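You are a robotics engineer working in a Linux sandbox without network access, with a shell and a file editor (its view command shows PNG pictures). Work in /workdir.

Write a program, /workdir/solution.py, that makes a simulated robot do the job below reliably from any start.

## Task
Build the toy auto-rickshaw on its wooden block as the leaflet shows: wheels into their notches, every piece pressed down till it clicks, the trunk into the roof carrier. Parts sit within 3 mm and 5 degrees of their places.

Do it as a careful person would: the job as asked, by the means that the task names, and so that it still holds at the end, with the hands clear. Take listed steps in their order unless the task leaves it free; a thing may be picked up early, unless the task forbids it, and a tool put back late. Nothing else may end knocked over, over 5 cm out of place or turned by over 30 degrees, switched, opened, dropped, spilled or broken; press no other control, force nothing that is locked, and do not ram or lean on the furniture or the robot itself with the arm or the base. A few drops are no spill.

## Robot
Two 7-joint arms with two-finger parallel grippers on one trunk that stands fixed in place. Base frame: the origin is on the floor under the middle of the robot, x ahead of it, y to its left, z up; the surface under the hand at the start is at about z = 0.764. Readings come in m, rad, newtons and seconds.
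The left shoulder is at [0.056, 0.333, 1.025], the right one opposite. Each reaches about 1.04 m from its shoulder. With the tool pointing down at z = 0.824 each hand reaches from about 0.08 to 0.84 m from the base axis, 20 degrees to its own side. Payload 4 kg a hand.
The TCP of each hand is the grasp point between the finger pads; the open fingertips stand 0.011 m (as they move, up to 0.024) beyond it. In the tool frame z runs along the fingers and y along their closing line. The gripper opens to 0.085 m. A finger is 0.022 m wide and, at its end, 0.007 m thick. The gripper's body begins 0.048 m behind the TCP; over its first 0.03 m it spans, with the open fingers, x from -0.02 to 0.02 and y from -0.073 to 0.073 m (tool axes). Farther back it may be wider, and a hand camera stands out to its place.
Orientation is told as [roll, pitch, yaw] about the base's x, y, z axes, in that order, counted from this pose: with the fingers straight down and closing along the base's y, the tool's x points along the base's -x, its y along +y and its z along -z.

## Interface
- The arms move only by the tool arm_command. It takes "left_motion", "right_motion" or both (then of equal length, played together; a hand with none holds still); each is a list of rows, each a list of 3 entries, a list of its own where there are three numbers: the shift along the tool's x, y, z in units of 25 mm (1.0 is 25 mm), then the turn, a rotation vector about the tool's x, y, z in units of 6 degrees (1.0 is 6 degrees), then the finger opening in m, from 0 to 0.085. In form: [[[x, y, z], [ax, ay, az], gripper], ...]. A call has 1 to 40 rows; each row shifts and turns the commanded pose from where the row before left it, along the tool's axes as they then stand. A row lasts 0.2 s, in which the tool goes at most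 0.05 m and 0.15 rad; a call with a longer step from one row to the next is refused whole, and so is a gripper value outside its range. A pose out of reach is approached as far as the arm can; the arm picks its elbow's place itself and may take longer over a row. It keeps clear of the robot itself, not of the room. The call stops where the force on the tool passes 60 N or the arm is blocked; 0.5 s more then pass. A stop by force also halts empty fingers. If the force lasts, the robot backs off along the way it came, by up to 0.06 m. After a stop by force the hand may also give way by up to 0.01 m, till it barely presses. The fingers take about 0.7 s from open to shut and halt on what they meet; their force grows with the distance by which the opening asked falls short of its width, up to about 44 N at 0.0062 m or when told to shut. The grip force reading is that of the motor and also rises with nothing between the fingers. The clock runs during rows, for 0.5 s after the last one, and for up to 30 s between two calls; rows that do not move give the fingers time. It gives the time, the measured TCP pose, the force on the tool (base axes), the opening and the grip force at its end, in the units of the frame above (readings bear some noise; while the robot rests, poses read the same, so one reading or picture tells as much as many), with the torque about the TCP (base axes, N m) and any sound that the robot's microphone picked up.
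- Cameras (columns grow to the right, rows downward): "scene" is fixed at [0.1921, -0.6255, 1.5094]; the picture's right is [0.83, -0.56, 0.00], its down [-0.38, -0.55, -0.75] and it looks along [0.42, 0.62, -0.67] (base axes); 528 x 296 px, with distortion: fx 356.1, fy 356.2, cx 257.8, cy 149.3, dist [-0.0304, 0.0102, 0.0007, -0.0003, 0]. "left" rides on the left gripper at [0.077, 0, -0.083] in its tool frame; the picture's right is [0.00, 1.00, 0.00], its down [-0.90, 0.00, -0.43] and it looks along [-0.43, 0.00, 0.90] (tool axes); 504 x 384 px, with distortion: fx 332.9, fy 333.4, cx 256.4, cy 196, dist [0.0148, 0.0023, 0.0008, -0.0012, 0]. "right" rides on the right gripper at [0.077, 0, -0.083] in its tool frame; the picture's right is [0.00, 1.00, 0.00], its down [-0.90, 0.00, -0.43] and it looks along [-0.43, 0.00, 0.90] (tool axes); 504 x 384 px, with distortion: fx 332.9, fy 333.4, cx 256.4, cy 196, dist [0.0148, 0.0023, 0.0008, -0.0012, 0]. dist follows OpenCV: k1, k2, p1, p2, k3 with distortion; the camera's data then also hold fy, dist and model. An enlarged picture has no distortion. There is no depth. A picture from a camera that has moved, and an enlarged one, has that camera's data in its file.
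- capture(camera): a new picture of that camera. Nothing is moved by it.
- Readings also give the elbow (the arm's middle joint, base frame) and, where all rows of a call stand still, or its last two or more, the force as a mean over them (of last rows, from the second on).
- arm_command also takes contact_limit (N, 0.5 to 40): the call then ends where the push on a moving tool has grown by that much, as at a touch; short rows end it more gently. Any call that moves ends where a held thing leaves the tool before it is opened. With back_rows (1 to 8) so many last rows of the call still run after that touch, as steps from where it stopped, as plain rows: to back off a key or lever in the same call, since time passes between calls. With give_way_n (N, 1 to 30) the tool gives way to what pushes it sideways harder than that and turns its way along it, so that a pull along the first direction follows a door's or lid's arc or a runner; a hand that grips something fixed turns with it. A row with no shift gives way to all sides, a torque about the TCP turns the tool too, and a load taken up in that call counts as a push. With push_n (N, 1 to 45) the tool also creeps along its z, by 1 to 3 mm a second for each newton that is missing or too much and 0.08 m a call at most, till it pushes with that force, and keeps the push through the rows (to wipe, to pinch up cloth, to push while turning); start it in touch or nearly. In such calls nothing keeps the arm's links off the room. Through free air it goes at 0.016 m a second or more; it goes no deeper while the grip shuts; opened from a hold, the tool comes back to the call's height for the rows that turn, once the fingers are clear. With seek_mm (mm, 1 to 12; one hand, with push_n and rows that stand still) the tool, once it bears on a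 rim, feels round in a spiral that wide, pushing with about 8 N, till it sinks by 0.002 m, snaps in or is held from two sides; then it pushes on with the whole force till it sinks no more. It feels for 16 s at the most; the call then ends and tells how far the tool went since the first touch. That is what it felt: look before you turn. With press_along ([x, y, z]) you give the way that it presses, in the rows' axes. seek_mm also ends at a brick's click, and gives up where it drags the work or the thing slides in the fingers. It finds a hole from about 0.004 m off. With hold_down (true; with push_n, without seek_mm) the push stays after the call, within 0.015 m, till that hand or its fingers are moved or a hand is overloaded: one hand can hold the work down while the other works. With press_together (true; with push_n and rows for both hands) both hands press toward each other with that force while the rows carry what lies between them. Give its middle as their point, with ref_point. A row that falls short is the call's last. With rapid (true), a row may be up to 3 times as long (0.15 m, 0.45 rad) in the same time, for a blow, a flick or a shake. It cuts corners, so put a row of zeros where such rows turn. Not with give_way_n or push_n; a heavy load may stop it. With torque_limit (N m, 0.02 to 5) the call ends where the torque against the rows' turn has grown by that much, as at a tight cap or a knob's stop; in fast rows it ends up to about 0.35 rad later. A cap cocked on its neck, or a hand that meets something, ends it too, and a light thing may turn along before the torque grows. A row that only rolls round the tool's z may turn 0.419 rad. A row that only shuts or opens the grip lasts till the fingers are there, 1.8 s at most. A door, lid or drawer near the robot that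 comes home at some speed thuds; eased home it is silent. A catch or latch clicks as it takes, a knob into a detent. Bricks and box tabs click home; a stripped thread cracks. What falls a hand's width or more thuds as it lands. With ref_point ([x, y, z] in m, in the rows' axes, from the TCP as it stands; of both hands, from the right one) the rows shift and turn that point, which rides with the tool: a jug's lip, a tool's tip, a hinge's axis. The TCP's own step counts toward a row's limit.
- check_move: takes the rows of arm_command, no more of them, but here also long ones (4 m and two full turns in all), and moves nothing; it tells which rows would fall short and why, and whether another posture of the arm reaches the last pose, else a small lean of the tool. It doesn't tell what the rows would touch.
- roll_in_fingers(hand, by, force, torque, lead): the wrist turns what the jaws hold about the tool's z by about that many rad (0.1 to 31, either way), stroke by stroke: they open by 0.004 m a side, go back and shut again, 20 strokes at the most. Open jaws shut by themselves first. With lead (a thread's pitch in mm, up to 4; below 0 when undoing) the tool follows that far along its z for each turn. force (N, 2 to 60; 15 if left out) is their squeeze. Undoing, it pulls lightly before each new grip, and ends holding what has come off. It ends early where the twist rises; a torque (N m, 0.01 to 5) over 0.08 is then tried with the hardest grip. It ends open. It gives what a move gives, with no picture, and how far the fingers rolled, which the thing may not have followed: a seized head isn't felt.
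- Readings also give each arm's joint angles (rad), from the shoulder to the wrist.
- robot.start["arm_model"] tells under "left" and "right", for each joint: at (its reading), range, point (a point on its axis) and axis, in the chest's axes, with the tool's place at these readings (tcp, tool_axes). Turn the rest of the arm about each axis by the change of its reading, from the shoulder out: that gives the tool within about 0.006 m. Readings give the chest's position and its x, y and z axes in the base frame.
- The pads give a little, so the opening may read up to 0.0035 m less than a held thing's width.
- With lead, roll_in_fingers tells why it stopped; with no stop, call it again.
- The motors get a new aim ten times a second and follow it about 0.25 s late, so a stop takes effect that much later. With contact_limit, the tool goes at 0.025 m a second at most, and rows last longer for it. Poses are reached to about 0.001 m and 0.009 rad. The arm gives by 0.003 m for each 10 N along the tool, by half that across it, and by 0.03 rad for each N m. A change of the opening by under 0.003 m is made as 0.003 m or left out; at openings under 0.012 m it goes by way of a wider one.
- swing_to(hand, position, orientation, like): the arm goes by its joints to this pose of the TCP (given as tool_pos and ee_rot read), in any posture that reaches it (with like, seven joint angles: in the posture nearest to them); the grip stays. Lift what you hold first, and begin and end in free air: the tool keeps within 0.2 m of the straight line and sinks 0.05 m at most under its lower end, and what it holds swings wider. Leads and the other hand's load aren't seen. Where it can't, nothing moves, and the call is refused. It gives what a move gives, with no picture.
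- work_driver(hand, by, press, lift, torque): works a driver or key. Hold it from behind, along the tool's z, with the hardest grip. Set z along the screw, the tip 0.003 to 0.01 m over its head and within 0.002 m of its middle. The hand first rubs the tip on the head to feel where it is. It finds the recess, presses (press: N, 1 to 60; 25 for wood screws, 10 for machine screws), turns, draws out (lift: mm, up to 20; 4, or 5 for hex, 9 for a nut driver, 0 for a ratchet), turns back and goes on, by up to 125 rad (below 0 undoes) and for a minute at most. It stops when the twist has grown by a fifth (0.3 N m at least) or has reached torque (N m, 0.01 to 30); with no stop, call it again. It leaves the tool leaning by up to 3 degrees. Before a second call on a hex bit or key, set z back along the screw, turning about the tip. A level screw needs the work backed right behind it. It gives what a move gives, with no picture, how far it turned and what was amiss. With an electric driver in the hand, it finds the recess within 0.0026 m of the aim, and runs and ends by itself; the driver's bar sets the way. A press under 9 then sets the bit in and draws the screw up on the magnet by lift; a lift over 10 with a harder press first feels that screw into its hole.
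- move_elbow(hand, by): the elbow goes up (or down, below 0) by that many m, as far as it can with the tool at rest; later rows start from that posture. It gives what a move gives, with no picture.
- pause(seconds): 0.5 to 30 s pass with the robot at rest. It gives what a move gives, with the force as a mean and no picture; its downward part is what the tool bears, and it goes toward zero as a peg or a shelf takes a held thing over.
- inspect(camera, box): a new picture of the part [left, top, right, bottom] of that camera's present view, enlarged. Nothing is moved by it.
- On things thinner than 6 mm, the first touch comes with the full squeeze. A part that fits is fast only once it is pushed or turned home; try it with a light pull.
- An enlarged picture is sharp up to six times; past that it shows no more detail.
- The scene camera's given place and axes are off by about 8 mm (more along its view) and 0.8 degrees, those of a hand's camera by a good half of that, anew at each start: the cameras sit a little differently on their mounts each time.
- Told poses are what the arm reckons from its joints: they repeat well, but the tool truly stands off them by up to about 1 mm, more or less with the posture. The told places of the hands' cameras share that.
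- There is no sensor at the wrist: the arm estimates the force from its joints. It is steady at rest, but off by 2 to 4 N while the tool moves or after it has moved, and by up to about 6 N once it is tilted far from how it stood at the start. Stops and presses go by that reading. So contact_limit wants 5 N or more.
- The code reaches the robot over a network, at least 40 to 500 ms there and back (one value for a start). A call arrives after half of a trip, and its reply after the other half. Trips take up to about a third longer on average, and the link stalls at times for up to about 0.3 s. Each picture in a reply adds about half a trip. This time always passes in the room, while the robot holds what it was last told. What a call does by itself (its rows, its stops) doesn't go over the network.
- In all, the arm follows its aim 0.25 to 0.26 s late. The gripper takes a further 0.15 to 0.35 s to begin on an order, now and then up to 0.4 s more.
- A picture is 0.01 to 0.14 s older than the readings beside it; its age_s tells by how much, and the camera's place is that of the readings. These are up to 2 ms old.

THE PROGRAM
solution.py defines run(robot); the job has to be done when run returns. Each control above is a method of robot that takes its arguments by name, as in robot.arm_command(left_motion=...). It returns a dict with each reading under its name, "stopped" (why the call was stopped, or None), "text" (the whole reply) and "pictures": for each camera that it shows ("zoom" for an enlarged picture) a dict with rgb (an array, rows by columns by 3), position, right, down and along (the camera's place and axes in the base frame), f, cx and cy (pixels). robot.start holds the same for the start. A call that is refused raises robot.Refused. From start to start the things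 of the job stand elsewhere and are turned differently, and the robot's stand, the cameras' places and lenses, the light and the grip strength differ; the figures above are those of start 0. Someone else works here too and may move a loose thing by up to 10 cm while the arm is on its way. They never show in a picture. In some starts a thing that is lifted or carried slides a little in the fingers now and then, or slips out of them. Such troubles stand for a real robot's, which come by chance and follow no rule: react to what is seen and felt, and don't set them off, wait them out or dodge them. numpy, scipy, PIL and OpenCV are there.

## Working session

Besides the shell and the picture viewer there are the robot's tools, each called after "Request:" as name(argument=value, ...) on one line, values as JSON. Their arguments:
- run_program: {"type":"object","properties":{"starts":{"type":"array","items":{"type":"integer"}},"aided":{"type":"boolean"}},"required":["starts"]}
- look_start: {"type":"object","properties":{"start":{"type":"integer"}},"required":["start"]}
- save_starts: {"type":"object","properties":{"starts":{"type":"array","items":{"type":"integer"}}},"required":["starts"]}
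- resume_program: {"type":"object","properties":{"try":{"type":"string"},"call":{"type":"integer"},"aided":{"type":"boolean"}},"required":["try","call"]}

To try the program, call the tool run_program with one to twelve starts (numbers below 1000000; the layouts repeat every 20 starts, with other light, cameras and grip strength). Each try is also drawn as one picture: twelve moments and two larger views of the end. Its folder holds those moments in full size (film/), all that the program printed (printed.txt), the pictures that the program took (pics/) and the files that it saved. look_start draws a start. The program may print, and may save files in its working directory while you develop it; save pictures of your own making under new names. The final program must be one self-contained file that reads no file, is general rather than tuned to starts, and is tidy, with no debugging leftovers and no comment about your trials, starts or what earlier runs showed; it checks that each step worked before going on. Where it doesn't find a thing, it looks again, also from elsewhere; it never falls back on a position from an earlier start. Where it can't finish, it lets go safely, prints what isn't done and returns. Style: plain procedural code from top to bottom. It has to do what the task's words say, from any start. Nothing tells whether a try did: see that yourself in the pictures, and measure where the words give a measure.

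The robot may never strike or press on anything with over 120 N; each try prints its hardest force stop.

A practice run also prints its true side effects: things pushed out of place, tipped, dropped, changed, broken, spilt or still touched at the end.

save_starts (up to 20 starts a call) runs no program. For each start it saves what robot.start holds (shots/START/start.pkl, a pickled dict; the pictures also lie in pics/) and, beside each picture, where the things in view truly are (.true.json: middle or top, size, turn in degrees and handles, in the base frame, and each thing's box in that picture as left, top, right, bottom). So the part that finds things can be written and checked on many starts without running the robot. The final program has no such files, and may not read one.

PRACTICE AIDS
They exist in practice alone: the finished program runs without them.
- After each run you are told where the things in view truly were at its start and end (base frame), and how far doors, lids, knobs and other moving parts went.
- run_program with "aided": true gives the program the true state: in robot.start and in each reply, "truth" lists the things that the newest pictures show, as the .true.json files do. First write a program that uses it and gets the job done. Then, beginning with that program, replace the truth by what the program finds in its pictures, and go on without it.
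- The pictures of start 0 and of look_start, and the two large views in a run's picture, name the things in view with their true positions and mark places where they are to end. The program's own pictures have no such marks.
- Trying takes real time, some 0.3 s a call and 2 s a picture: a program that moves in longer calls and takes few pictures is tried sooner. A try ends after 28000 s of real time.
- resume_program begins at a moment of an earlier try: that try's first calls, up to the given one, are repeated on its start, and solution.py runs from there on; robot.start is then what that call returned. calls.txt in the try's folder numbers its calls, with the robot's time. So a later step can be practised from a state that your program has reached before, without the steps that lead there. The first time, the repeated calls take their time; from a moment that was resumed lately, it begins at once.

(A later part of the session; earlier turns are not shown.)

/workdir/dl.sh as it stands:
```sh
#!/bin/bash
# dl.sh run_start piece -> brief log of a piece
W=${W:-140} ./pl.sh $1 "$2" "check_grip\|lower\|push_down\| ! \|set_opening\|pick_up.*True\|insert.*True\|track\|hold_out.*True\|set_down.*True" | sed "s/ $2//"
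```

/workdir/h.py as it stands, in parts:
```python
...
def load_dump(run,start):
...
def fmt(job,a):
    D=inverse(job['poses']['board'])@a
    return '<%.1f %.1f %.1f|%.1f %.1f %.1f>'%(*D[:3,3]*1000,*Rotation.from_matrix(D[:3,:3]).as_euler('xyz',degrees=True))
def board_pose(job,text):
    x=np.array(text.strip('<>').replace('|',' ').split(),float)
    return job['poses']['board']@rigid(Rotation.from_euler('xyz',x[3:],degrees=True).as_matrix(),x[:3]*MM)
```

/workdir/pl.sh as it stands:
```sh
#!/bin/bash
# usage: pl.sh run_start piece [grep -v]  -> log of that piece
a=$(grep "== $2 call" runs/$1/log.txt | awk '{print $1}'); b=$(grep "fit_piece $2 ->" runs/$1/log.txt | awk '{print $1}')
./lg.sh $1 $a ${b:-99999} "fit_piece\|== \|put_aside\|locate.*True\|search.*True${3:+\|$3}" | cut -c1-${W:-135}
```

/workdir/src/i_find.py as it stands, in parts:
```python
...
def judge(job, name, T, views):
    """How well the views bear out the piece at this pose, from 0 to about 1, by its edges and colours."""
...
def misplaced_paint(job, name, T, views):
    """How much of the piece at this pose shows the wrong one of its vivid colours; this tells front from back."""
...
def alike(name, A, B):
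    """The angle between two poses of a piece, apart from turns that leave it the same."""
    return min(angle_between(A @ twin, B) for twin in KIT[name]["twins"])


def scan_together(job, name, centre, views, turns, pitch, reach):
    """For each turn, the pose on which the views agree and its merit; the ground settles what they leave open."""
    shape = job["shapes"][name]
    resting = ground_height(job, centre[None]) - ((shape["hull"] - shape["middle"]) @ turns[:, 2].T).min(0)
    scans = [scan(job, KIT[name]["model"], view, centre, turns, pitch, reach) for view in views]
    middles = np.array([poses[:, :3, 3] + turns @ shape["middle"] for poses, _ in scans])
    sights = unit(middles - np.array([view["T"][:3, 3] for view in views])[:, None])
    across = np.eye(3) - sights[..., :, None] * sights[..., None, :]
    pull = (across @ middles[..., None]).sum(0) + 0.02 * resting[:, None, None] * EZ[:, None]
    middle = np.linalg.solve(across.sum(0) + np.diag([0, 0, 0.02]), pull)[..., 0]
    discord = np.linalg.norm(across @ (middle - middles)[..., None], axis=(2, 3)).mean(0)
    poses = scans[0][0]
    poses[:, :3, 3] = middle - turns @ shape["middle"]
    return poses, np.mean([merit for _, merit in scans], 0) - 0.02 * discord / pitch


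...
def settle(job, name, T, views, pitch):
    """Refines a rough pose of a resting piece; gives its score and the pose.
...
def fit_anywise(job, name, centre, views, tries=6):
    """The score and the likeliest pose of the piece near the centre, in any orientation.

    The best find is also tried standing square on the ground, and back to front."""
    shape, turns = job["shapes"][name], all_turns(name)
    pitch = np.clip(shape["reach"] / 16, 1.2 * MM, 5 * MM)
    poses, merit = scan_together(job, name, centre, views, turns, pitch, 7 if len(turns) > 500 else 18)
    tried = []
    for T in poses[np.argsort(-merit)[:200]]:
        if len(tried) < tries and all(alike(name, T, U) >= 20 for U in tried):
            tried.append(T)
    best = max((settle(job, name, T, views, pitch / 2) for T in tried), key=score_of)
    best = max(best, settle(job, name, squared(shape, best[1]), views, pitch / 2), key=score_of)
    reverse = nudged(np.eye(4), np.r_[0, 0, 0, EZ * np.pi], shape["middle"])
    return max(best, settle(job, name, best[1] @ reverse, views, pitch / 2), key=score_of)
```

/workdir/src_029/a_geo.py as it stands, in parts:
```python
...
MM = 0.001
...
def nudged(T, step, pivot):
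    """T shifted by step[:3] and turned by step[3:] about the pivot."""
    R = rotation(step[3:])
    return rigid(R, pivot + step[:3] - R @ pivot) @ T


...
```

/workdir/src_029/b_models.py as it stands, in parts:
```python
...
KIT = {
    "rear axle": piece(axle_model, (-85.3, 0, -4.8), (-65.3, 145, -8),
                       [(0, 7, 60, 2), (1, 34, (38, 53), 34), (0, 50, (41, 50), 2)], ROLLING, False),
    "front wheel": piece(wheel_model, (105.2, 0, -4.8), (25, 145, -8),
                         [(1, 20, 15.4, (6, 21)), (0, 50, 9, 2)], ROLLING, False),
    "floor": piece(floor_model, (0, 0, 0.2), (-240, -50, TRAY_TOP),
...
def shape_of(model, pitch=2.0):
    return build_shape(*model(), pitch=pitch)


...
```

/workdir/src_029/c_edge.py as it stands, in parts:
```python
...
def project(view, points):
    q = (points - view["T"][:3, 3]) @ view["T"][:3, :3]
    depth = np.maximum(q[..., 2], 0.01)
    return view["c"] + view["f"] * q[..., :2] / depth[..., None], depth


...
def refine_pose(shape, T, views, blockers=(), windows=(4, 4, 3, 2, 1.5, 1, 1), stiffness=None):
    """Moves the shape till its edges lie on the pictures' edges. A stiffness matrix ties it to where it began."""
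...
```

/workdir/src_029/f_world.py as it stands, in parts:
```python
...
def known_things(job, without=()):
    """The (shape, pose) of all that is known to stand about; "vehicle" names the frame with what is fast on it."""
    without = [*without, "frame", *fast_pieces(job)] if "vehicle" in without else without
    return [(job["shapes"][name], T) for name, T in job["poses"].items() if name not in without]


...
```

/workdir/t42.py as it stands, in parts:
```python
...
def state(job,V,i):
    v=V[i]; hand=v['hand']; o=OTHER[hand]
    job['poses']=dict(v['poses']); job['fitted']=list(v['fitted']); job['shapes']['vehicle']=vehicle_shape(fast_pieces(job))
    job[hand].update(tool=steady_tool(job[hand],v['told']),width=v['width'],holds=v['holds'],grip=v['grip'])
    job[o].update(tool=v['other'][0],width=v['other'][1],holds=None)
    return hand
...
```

View /workdir/pics/t.png

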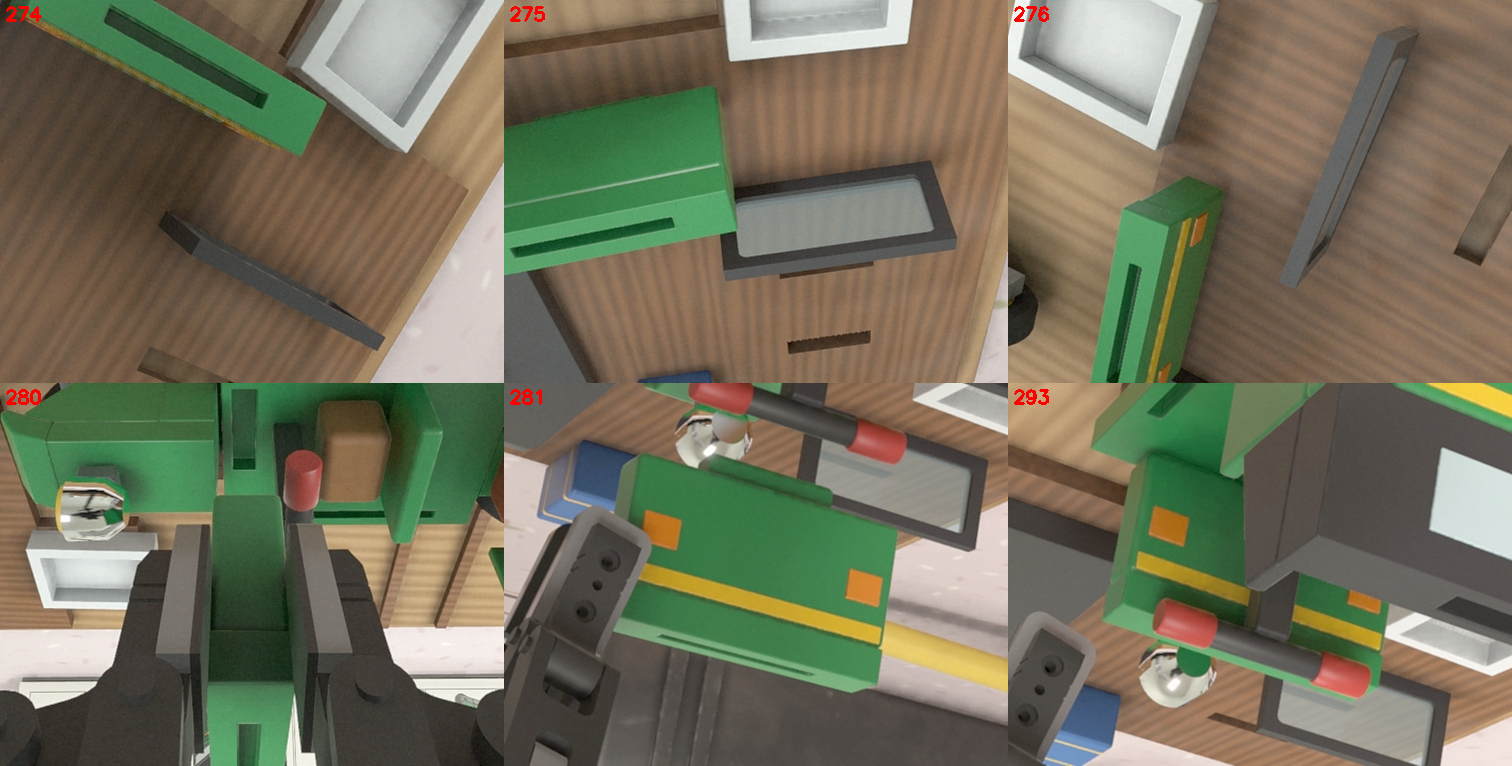

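```bash
cd /workdir && python - <<'E'
p='src/i_find.py'; s=open(p).read()
s=s.replace('''def scan_together(''','''def flips(name, T):
    """The poses that look somewhat like this one: the piece's body, without its peg, turned over or back to front."""
    low, high = shape_of(KIT[name]["model"])["bounds"]
    pivot, poses = np.r_[(low + high)[:2], high[2]] / 2, [T]
    for axis in np.eye(3):
        flipped = T @ nudged(np.eye(4), np.r_[0, 0, 0, axis * np.pi], pivot)
        if all(alike(name, flipped, U) > 20 for U in poses):
            poses.append(flipped)
    return poses[1:]


def scan_together(''',1)
old=s[s.index("    reverse = nudged(np.eye(4)"):]
s=s.replace(old,'''    return max([best] + [settle(job, name, T, views, pitch / 2) for T in flips(name, best[1])], key=score_of)
''')
s=s.replace("The best find is also tried standing square on the ground, and back to front.","The best find is also tried standing square on the ground, turned over and back to front.")
open(p,'w').write(s)
E
cat > t53.py <<'E'
# t53.py RUN START piece firstview "<pose>" : scores of pose and flips
from t42 import *
run,st,name,i,pose=sys.argv[1:6]; i=int(i)
job,V=load_dump(run,int(st)); state(job,V,i); job['poses'].pop(name,None); views=[V[i],V[i+1],V[i+2]]
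T=board_pose(job,pose); sh=job['shapes'][name]; pitch=np.clip(sh["reach"] / 16, 1.2 * MM, 5 * MM)
for U in [T]+flips(name,T):
    s,W=settle(job,name,U,views,pitch/2); R=refine_pose(sh,U,views,known_things(job,[name]),(3,2.5,2,1.5,1,1,1,1))
    print('%.2f'%s,fmt(job,W),'judge %.2f paint %.2f'%(judge(job,name,W,views),misplaced_paint(job,name,W,views)),'| direct %.2f %.2f'%(judge(job,name,R,views),misplaced_paint(job,name,R,views)),fmt(job,R))
E
export OMP_NUM_THREADS=1; python t53.py 031 307 cowl 274 "<184.7 49.1 -18.7|0.2 0.1 -175.7>"; python t53.py 031 311 windscreen 333 "<66.3 88.3 8.1|-89.7 0.2 -174.6>";  python t53.py 031 311 windscreen 412 "<45.7 -0.5 58.2|0 0.4 -179.8>"; python t15.py 031 311 333 334 335 412 413 414
```

```text
0.67 <184.7 49.1 -18.7|0.2 0.1 -175.7> judge 0.76 paint 0.11 | direct 0.76 0.11 <184.7 49.1 -18.7|0.2 0.1 -175.7>
0.39 <182.4 51.7 29.9|-178.7 3.0 -176.3> judge 0.53 paint 0.12 | direct 0.55 0.12 <184.5 49.2 31.9|-179.8 0.1 -175.9>
0.48 <183.4 49.1 29.8|180.0 -2.1 4.2> judge 0.58 paint 0.08 | direct 0.58 0.08 <184.3 49.0 31.6|-179.9 -0.4 3.9>
0.76 <184.8 49.1 -18.6|-0.2 -0.1 4.3> judge 0.78 paint 0.04 | direct 0.78 0.04 <184.7 49.1 -18.7|-0.2 -0.1 4.3>
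0.54 <66.2 88.3 8.0|-89.7 0.1 -174.3> judge 0.54 paint 0.00 | direct 0.54 0.00 <66.2 88.3 7.9|-89.7 0.1 -174.1>
0.56 <69.9 49.9 7.9|89.2 1.2 -176.6> judge 0.56 paint 0.00 | direct 0.62 0.00 <70.4 48.6 8.2|90.3 0.0 -173.6>
0.55 <45.6 -0.4 58.2|-0.1 -0.2 -179.5> judge 0.63 paint 0.00 | direct 0.63 0.00 <45.6 -0.4 58.2|-0.1 -0.3 -179.5>
0.49 <44.6 -0.7 94.6|-179.9 2.0 -179.8> judge 0.58 paint 0.00 | direct 0.64 0.00 <45.9 -0.3 98.7|180.0 0.0 -179.3>
```

View /workdir/pics/t.png

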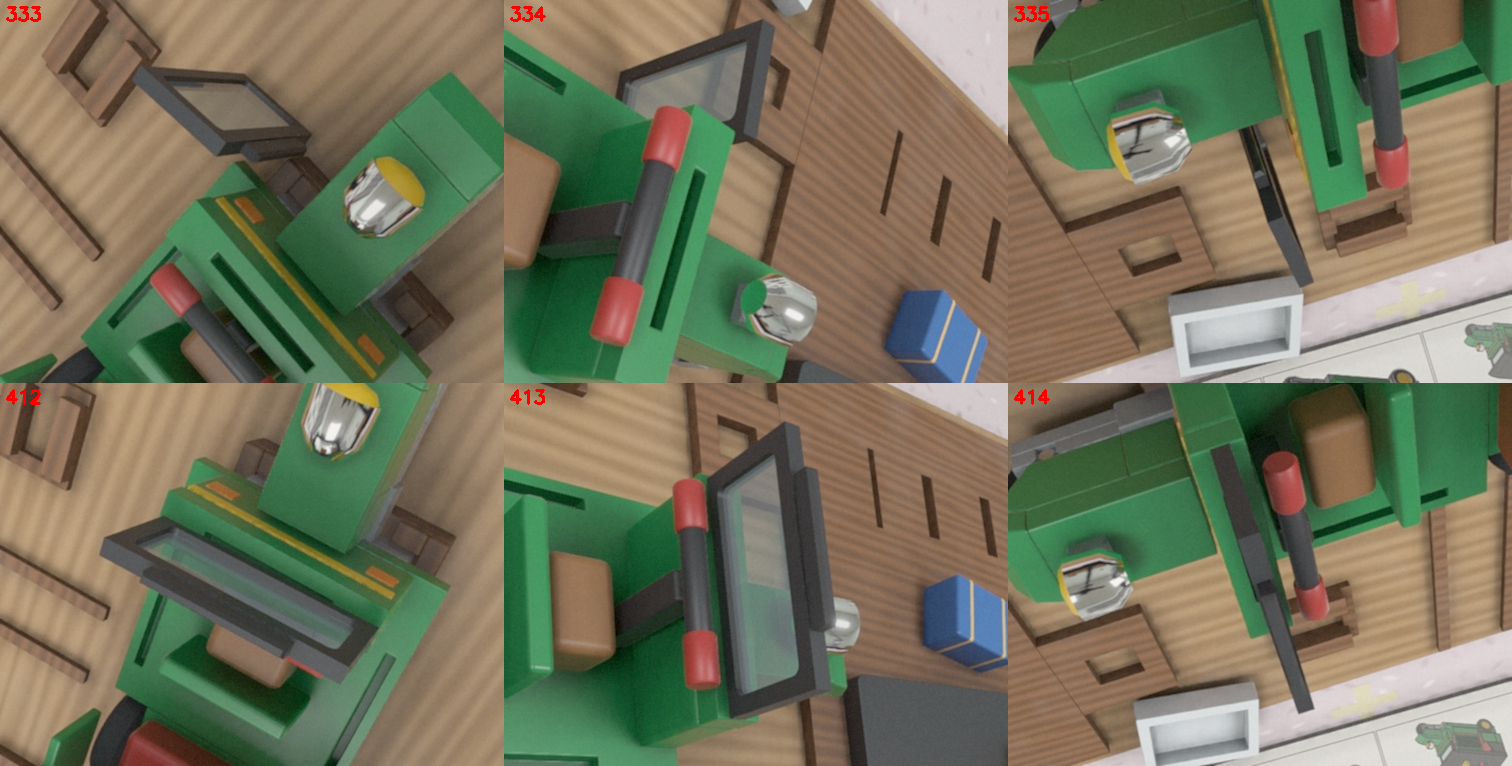

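```bash
cd /workdir && cat src/f_colour.py; grep -n "def colour_probes" -A22 src/*.py | cut -d- -f3- | cut -c1-140
```

```text
# ---------------------------------------------------------------- colours

# For each colour: brightness and its spread, hue (the two colour differences), spread along and across that hue.
PAINTS = dict(green=(4.3, 0.5, -0.92, 0.18, 0.38, 0.13), black=(4.0, 0.45, 0.06, 0.05, 0.1, 0.05),
              red=(4.3, 0.45, 1.3, 0.61, 0.33, 0.08), yellow=(4.4, 0.45, 0.4, 1.55, 0.5, 0.16),
              blue=(4.6, 0.45, -0.46, -0.62, 0.2, 0.08), white=(5.25, 0.3, 0.01, 0.02, 0.05, 0.04),
              grey=(4.9, 0.4, 0.01, 0.01, 0.06, 0.04), tan=(4.6, 0.4, 0.58, 0.68, 0.15, 0.05),
              chrome=(4.9, 0.5, 0.15, 0.18, 0.3, 0.08), wood=(4.7, 0.3, 0.39, 0.51, 0.07, 0.04),
              walnut=(4.45, 0.3, 0.44, 0.44, 0.1, 0.04), paper=(5.25, 0.25, 0.04, 0.12, 0.06, 0.04))
COLOUR_LOW, COLOUR_STEP = np.array([2.6, -1.8, -1.3]), np.array([0.25, 0.04, 0.04])
COLOUR_BINS = np.array([13, 100, 100])


def colour_bins(arm, colours):
    cell = np.clip(((colours - arm["cast"] - COLOUR_LOW) / COLOUR_STEP).astype(int), 0, COLOUR_BINS - 1)
    return np.ravel_multi_index(np.moveaxis(cell, -1, 0), COLOUR_BINS)


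def learn_cast(job, hand, views):
    """Takes the camera's colour cast from the grey frame."""
    shape, T = job["shapes"]["frame"], job["poses"]["frame"]
    seen = []
    for view in views:
        points = carry(T, visible_skin(shape, carry(inverse(T), view["T"][:3, 3]), 200)[0])
        seen.append(sample(view["image"], project(view, points[in_sight(view, points, [])])[0]))
    job[hand]["cast"] = np.median(np.vstack(seen), 0) * [0, 1, 1]


def ground_of(job, view, without=()):
    """For each pixel: 0 where it shows the board or what lies on it, 1 beside the board, 2 under a known thing."""
    ground = 1 - silhouette(view, [(job["shapes"]["board"], job["poses"]["board"])])
    ground[silhouette(view, known_things(job, ["board", *without])) >= view["free"]] = 2
    return ground


def learn_backdrop(job, hand, views):
    """Tabulates, on and beside the board, how much each pixel colour speaks for each paint (from -1 to 1)."""
    arm = job[hand]
    counts = np.zeros(3 * COLOUR_BINS.prod())
    for view in views:
        cells = colour_bins(arm, view["image"]) + ground_of(job, view).astype(int) * COLOUR_BINS.prod()
        counts += np.bincount(cells.ravel(), minlength=len(counts))
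    counts = gaussian_filter(counts.reshape(3, *COLOUR_BINS)[:2], (0, 1.2, 0.8, 0.8)).reshape(2, -1)
    usual = counts / counts.sum(1, keepdims=True) + 0.03 / COLOUR_BINS.prod()
    light, *hue = (np.indices(COLOUR_BINS).reshape(3, -1) + 0.5) * COLOUR_STEP[:, None] + COLOUR_LOW[:, None]
    table = []
    for colour in COLOURS:
        level, spread, a, b, along, across = PAINTS[colour]
        u, v = unit(np.array([[a, b], [-b, a]])) @ (np.array(hue) - [[a], [b]])
        paint = np.exp(-0.5 * (((light - level) / spread) ** 2 + (u / along) ** 2 + (v / across) ** 2))
        table.append(np.minimum(np.log10(0.1 + paint / paint.sum() / usual), 1))
    arm["evidence"] = np.array(table, np.float16)


def colour_evidence(job, view, pixels, paints, colours=None):
    """How much the view's pixels speak for the paints."""
    arm = job[view["hand"]]
    if "beside" not in view:
        view["beside"] = 1 - silhouette(view, [(job["shapes"]["board"], job["poses"]["board"])])
    colours = sample(view["image"], pixels) if colours is None else colours
    return arm["evidence"][paints, sample(view["beside"], pixels), colour_bins(arm, colours)].astype(np.float32)
src/g_scan.py:6:def colour_probes(shape, eye, edges, count):
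    """Points on the shape's skin and just outside its outline, the colours that they test and their signs."""
    inside, paints, _ = visible_skin(shape, eye, count)
    outside = edges["p"] + edges["out"] * np.clip(shape["reach"] / 25, 2 * MM, 10 * MM)
    rim = np.flatnonzero(edges["outline"] & ~hidden(shape, eye, eye + (outside - eye) * 2))
    k, rim = np.arange(count) % len(inside), rim[np.linspace(0, len(rim) - 1, count).astype(int)]
    return np.r_[inside[k], outside[rim]], np.r_[paints[k], edges["colour"][rim]], np.repeat([1, -1], count)


@functools.cache
def outlooks(model):
    """What the shape shows toward each of many directions: samples of its edges and of its colours."""
    shape = shape_of(model)
    directions = sphere_points(150)
    count = int(np.clip(shape["reach"] / MM, 50, 120))
    table = []
    for eye in shape["middle"] + 0.4 * directions:
        edges = visible_edges(shape, eye)
        firm = np.flatnonzero(~edges["soft"])
        e = firm[np.linspace(0, len(firm) - 1, count).astype(int)]
        weights = np.where(edges["outline"][e], 1.0, 0.5)
        probes, paints, signs = colour_probes(shape, eye, edges, 36)
        table.append((edges["p"][e] - shape["middle"], edges["along"][e], weights / weights.sum(),
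```

```bash
cd /workdir && export OMP_NUM_THREADS=1; grep -n "def visible_skin" -A12 src/*.py | cut -d- -f3- ; cat > t54.py <<'E'
# t54.py RUN START x y z from to : views that show a world point, cropped
from t42 import *
out=[]
for spec in sys.argv[1:]:
    run,st,x,y,z,a,b=spec.split(','); P=np.array([x,y,z],float)
    job,V=load_dump(run,int(st)); row=[]
    for i in range(int(a),min(int(b),job['npics'])):
        v=V[i]; state(job,V,i); px,d=project(v,P)
        if d>0 and 5<px[0]<499 and 5<px[1]<378 and v['free'][int(px[1]),int(px[0])]:
            r=int(0.045*v['f']/d); c=cv2.getRectSubPix(v['rgb'][...,::-1].copy(),(2*r,2*r),tuple(map(float,px))); c=cv2.resize(c,(150,150),interpolation=cv2.INTER_CUBIC); cv2.putText(c,str(i),(2,14),0,0.5,(0,0,255),1); row.append(c)
        V.clear()
    row=row[:10]+[np.zeros((150,150,3),'u1')]*(10-len(row)); out.append(np.hstack(row))
cv2.imwrite('pics/t.png',np.vstack(out))
E
python t54.py 031,303,0.826,0.129,0.773,205,300 031,308,0.603,0.128,0.781,224,245 031,308,0.603,0.128,0.781,245,300 031,310,0.633,0.149,0.795,240,262
```

```text
src/a_geo.py:233:def visible_skin(shape, eye, count):
    """Skin samples spread evenly over what the eye sees of the shape, their colours and the area seen."""
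    s = shape["skin"]
    facing = np.flatnonzero((unit(eye - s["p"]) * s["n"]).sum(1) > s["lot"])
    tried = facing[:2 * count]
    use = tried[~hidden(shape, eye, s["p"][tried])]
    return s["p"][use[:count]], s["colour"][use[:count]], len(facing) * len(use) / max(len(tried), 1) * s["area"]


def clearance(shape, T, others, limit):
    """The least gap between the shape and the other (shape, pose) things, looked at up to the limit only."""
    gap = limit
    middle = carry(T, shape["middle"])
```

View /workdir/pics/t.png

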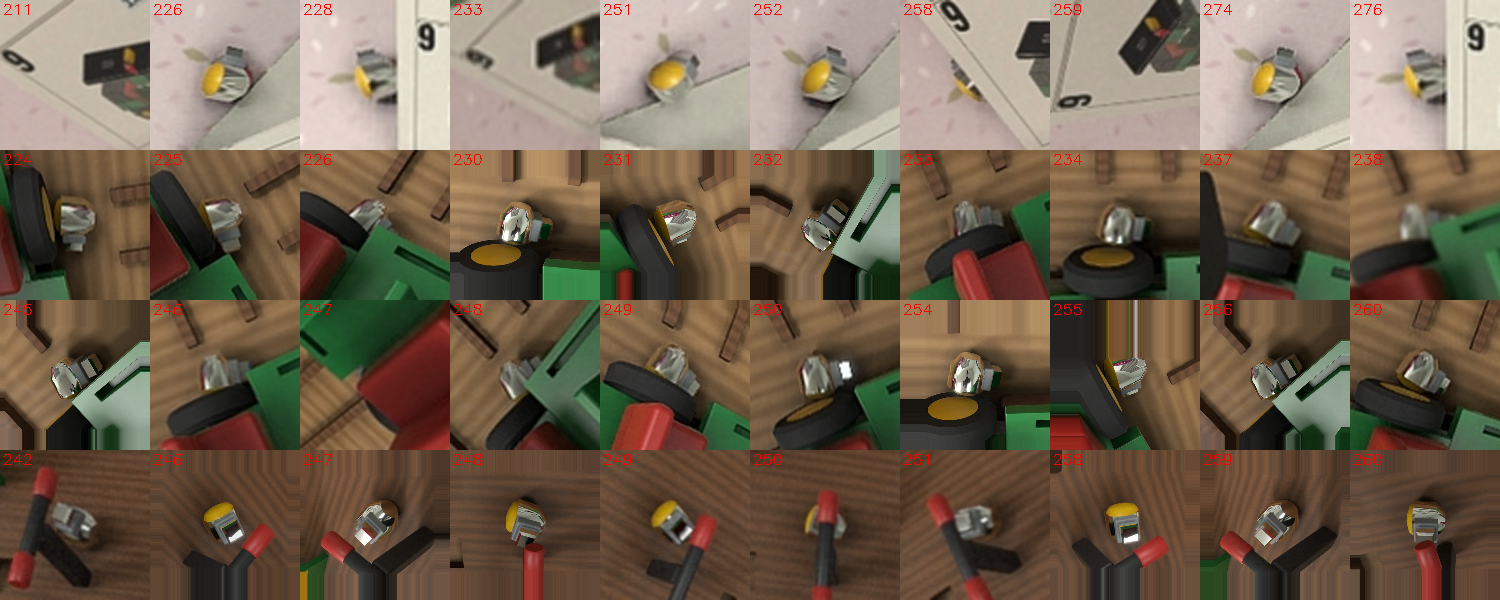

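```bash
cd /workdir
for d in runs/031_start*; do awk -v d=${d#runs/031_start} '/ == /{p=$3" "$4; t=$1; n=0; k=0} /PLAN/{n++} /DROP/{k++} /fit_piece/{if($1-t>420) printf "%s %s %ds plans%d drops%d; ",d,p,$1-t,n,k}' $d/log.txt; done | sed 's/ call//g'; echo; W=125 ./dl.sh 031_start311 canopy | grep -v "study.*False\|locate" | head -14;  W=125 ./dl.sh 031_start311 "left door" | grep -v "study.*False\|locate" | head -14
```

```text
300 passenger seat 568s plans8 drops2; 300 cowl 483s plans4 drops1; 300 left door 591s plans16 drops0; 303 headlamp 482s plans1 drops1; 304 right door 1203s plans24 drops1; 308 headlamp 572s plans3 drops2; 309 left door 435s plans9 drops2; 310 mudguard 636s plans13 drops2; 310 headlamp 1787s plans24 drops1; 311 cowl 518s plans7 drops2; 
2305 PLAN <195.9 -49.9 -25.3|0 0 0> r w10 come22 go22 tilt 0>0 tip(112 -0 18) 1s
2510 insert -> False
2512 DROP <-190.3 1.0 158.4|-0.9 0.2 -1.1>
2516 DROP <-347.8 -60.0 156.0|-0.1 0 0.1>
2675 study v557.. True 0.714 <-234.8 4.7 -16.5|0.2 -46.5 -0.2>
2675 PLAN <-234.8 4.7 -16.5|0.2 -46.5 -0.2> l w10 come22 go22 tilt 46>0 tip(112 -0 18) 0s
2878 insert -> False
2885 move {6} at [-323.5 90.4 -124.2] F [-0.2 0 3.4] w12.0 
2909 study v640.. True 0.745 <-438.5 92.3 -25.5|0.3 -0.2 -0.5>
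2909 PLAN <-438.5 92.3 -25.5|0.3 -0.2 -0.5> l w10 come22 go22 tilt 0>0 tip(112 -0 18) 0s
3105 insert -> False
3112 move {6} at [-323.3 90.3 -124.7] F [-0.3 0.7 2.0] w12.0 
3138 study v723.. True 0.769 <-437.5 90.3 -25.2|0.1 -0.4 -0.2>
3138 PLAN <-437.5 90.3 -25.2|0.1 -0.4 -0.2> l w44 come56 go56 tilt 0>0 tip(112 0 13) 0s
2263 PLAN <-354.8 168.7 -25.0|-0.1 0 1.4> l w5 come17 go17 tilt 0>0 tip(-0 0 57) 0s
2305 PLAN canopy <195.9 -49.9 -25.3|0 0 0> r w10 come22 go22 tilt 0>0 tip(112 -0 18) 1s
```

```bash
cd /workdir && W=120 ./dl.sh 031_start300 "left door" | grep -v "study\|locate" | cut -c1-112 | head -22;  W=120 ./dl.sh 031_start310 "mudguard" | grep -v "study\|locate" | cut -c1-112| head -24
```

```text
2643 PLAN <-353.4 167.6 -23.9|18.0 0.2 -179.5> l w5 come17 go17 tilt 4>0 tip(-0 0 57) lean14 1s
2651 move {10} at [-355.6 185.8 53.3] F [1.4 -1.1 2.4] w16.7 
2653 pick_up -> False
2673 PLAN <-355.0 169.5 -23.7|17.8 -0.1 -179.7> l w5 come17 go17 tilt 4>0 tip(-0 0 57) lean14 1s
2684 move {10} at [-355.7 184.3 53.4] F [1.3 -1.3 3.4] w17.0 
2685 pick_up -> False
2702 PLAN <-355.0 169.3 -23.8|17.9 0 -179.8> l w5 come17 go17 tilt 4>0 tip(-21 0 57) lean14 1s
2714 move {10} at [-333.9 185.6 53.0] F [1.5 -1.0 2.3] w17.0 
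2715 pick_up -> False
2733 PLAN <-355.1 169.7 -23.4|17.6 0 -179.8> l w5 come17 go17 tilt 4>0 tip(-21 0 57) lean14 1s
2749 move {10} at [-333.9 184.7 53.4] F [0.9 -2.0 0.8] w16.7 
2750 pick_up -> False
2770 PLAN <-354.9 169.6 -23.0|17.3 0 180.0> l w5 come17 go17 tilt 3>0 tip(21 0 57) lean14 1s
2782 move {10} at [-376.8 184.7 53.6] F [1.1 -0.8 3.8] w17.0 
2784 pick_up -> False
2801 PLAN <-355.0 169.7 -23.2|-17.4 -0.1 0> l w5 come17 go17 tilt 3>0 tip(-21 0 57) lean14 1s
2817 move {10} at [-376.5 184.6 53.2] F [1.1 -1.2 1.5] w17.0 
2819 pick_up -> False
2839 PLAN <-354.9 169.1 -23.8|17.9 -0.1 -179.7> l w5 come17 go17 tilt 4>0 tip(-0 0 57) lean14 1s
2856 move {10} at [-354.3 184.7 53.5] F [0 -0.1 2.0] w16.4 
2858 pick_up -> False
2878 PLAN <-354.6 169.3 -23.8|-18.2 0 0.2> l w5 come17 go17 tilt 4>0 tip(-0 0 57) lean14 1s
 410 PLAN <-141.5 147.3 -24.3|0.2 -0.1 -140.3> l w36 come48 go48 tilt 0>0 tip(-1 0 18) 1s
 428 DROP <59.2 -6.7 76.1|-0.2 0.1 0.4>
 430 insert -> False
 571 PLAN <14.8 -25.5 27.6|88.1 0 23.7> r w35 come47 go47 tilt 45>45 tip(27 0 18) STOP <-269.7 146.4 -16.1|-170
 609 PLAN <-270.6 147.0 -16.1|-170.0 -90.0 0> r w36 come48 go48 tilt 60>30 tip(4 0 25) 0s
 628 DROP <-131.6 68.9 104.6|36.8 -17.8 79.1>
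 629 insert -> False
 674 PLAN <-227.3 138.7 -6.6|90.9 0.7 48.6> l w35 come47 go0 tilt 1>45 tip(27 6 18) HANDOVER <-226.2 -32.4 126.
 723 PLAN <-228.2 -32.3 125.0|46.1 10.1 115.1> r w36 come48 go48 tilt 45>15 tip(2 0 20) 0s
 740 pick_up -> False
 745 PLAN <-228.0 -32.2 124.9|46.0 10.0 115.0> r w36 come48 go48 tilt 45>15 tip(4 0 14) 0s
 762 pick_up -> False
 765 PLAN <-227.9 -32.3 124.9|46.1 9.9 114.8> r w36 come48 go48 tilt 45>15 tip(4 0 14) 0s
 783 pick_up -> False
 788 PLAN <-227.9 -32.0 124.7|46.1 9.8 114.7> r w36 come48 go48 tilt 53>45 tip(6 0 16) 0s
 803 pick_up -> False
 807 PLAN <-227.9 -32.0 124.6|46.1 9.7 114.5> r w36 come48 go48 tilt 53>45 tip(6 0 16) 0s
 823 pick_up -> False
 828 PLAN <-228.0 -32.1 124.7|46.1 9.6 114.8> r w36 come48 go48 tilt 45>15 tip(4 0 14) 0s
 844 pick_up -> False
 847 PLAN <-227.7 -32.0 124.8|46.1 9.5 114.7> r w36 come48 go48 tilt 45>15 tip(-1 0 33) 0s
 885 move {10} at [-2.7 1.3 12.8] F [-0.5 -0.5 3.3] w36.0 
 895 move {8} at [-0.8 1.1 17.9] F [0.5 1.3 4.7] w36.0 
 895 insert -> False
```

```bash
cd /workdir && ls && wc -l src/*.py && cat build.sh
```

```text
a.txt
b.txt
base0.py
base1.py
build.sh
bundle.pkl
bundle.py
cache
cal13.pkl
calib0.py
dl.sh
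fitm.py
h.py
lg.sh
log.txt
mont.py
o0.txt
o1
o1.txt
o2
ortho.py
params.json
pics
pl.sh
pm.py
rect.py
res.sh
runs
shots
show.py
solution.py
src
src_016
src_019
src_020
src_022
src_023
src_026
src_027
src_028
src_029
st.py
start0
stitch.py
sv.py
t1.py
t10.py
t11.py
t12.py
t13.py
t14.py
t15.py
t16.py
t17.py
t18.py
t19.py
t2.py
t20.py
t21.py
t22.py
t23.py
t24.py
t25.py
t26.py
t27.py
t28.py
t29.py
t3.py
t30.py
t31.py
t32.py
t33.py
t34.py
t35.py
t36.py
t37.py
t4.py
t40.py
t41.py
t42.py
t43.py
t44.py
t45.py
t46.py
t47.py
t48.py
t49.py
t5.py
t50.py
t51.py
t52.py
t53.py
t54.py
t6.py
t7.py
t8.py
t9.py
tab.py
tab.txt
tidy1.py
x_cfg.py
x_collect.py
x_dev.py
x_exp.py
x_res.py
x_stress.py
x_study.py
x_tr.py
    17 src/0_head.py
   256 src/a_geo.py
   245 src/b_models.py
   115 src/c_edge.py
   220 src/d_arm.py
    76 src/e_cam.py
    61 src/f_colour.py
    69 src/f_world.py
    98 src/g_scan.py
    78 src/h_cal.py
   175 src/i_find.py
   243 src/j_survey.py
   375 src/k_grasp.py
   134 src/l_sight.py
   332 src/l_work.py
    27 src/m_run.py
  2521 total
#!/bin/bash
# usage: build.sh [extra files] -> solution.py
cd /workdir; python - "$@" <<'PY'
import glob,sys
open('solution.py','w').write('\n\n\n'.join(open(f).read().strip('\n') for f in sorted(glob.glob('src/*.py'))+sys.argv[1:])+'\n')
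PY
```

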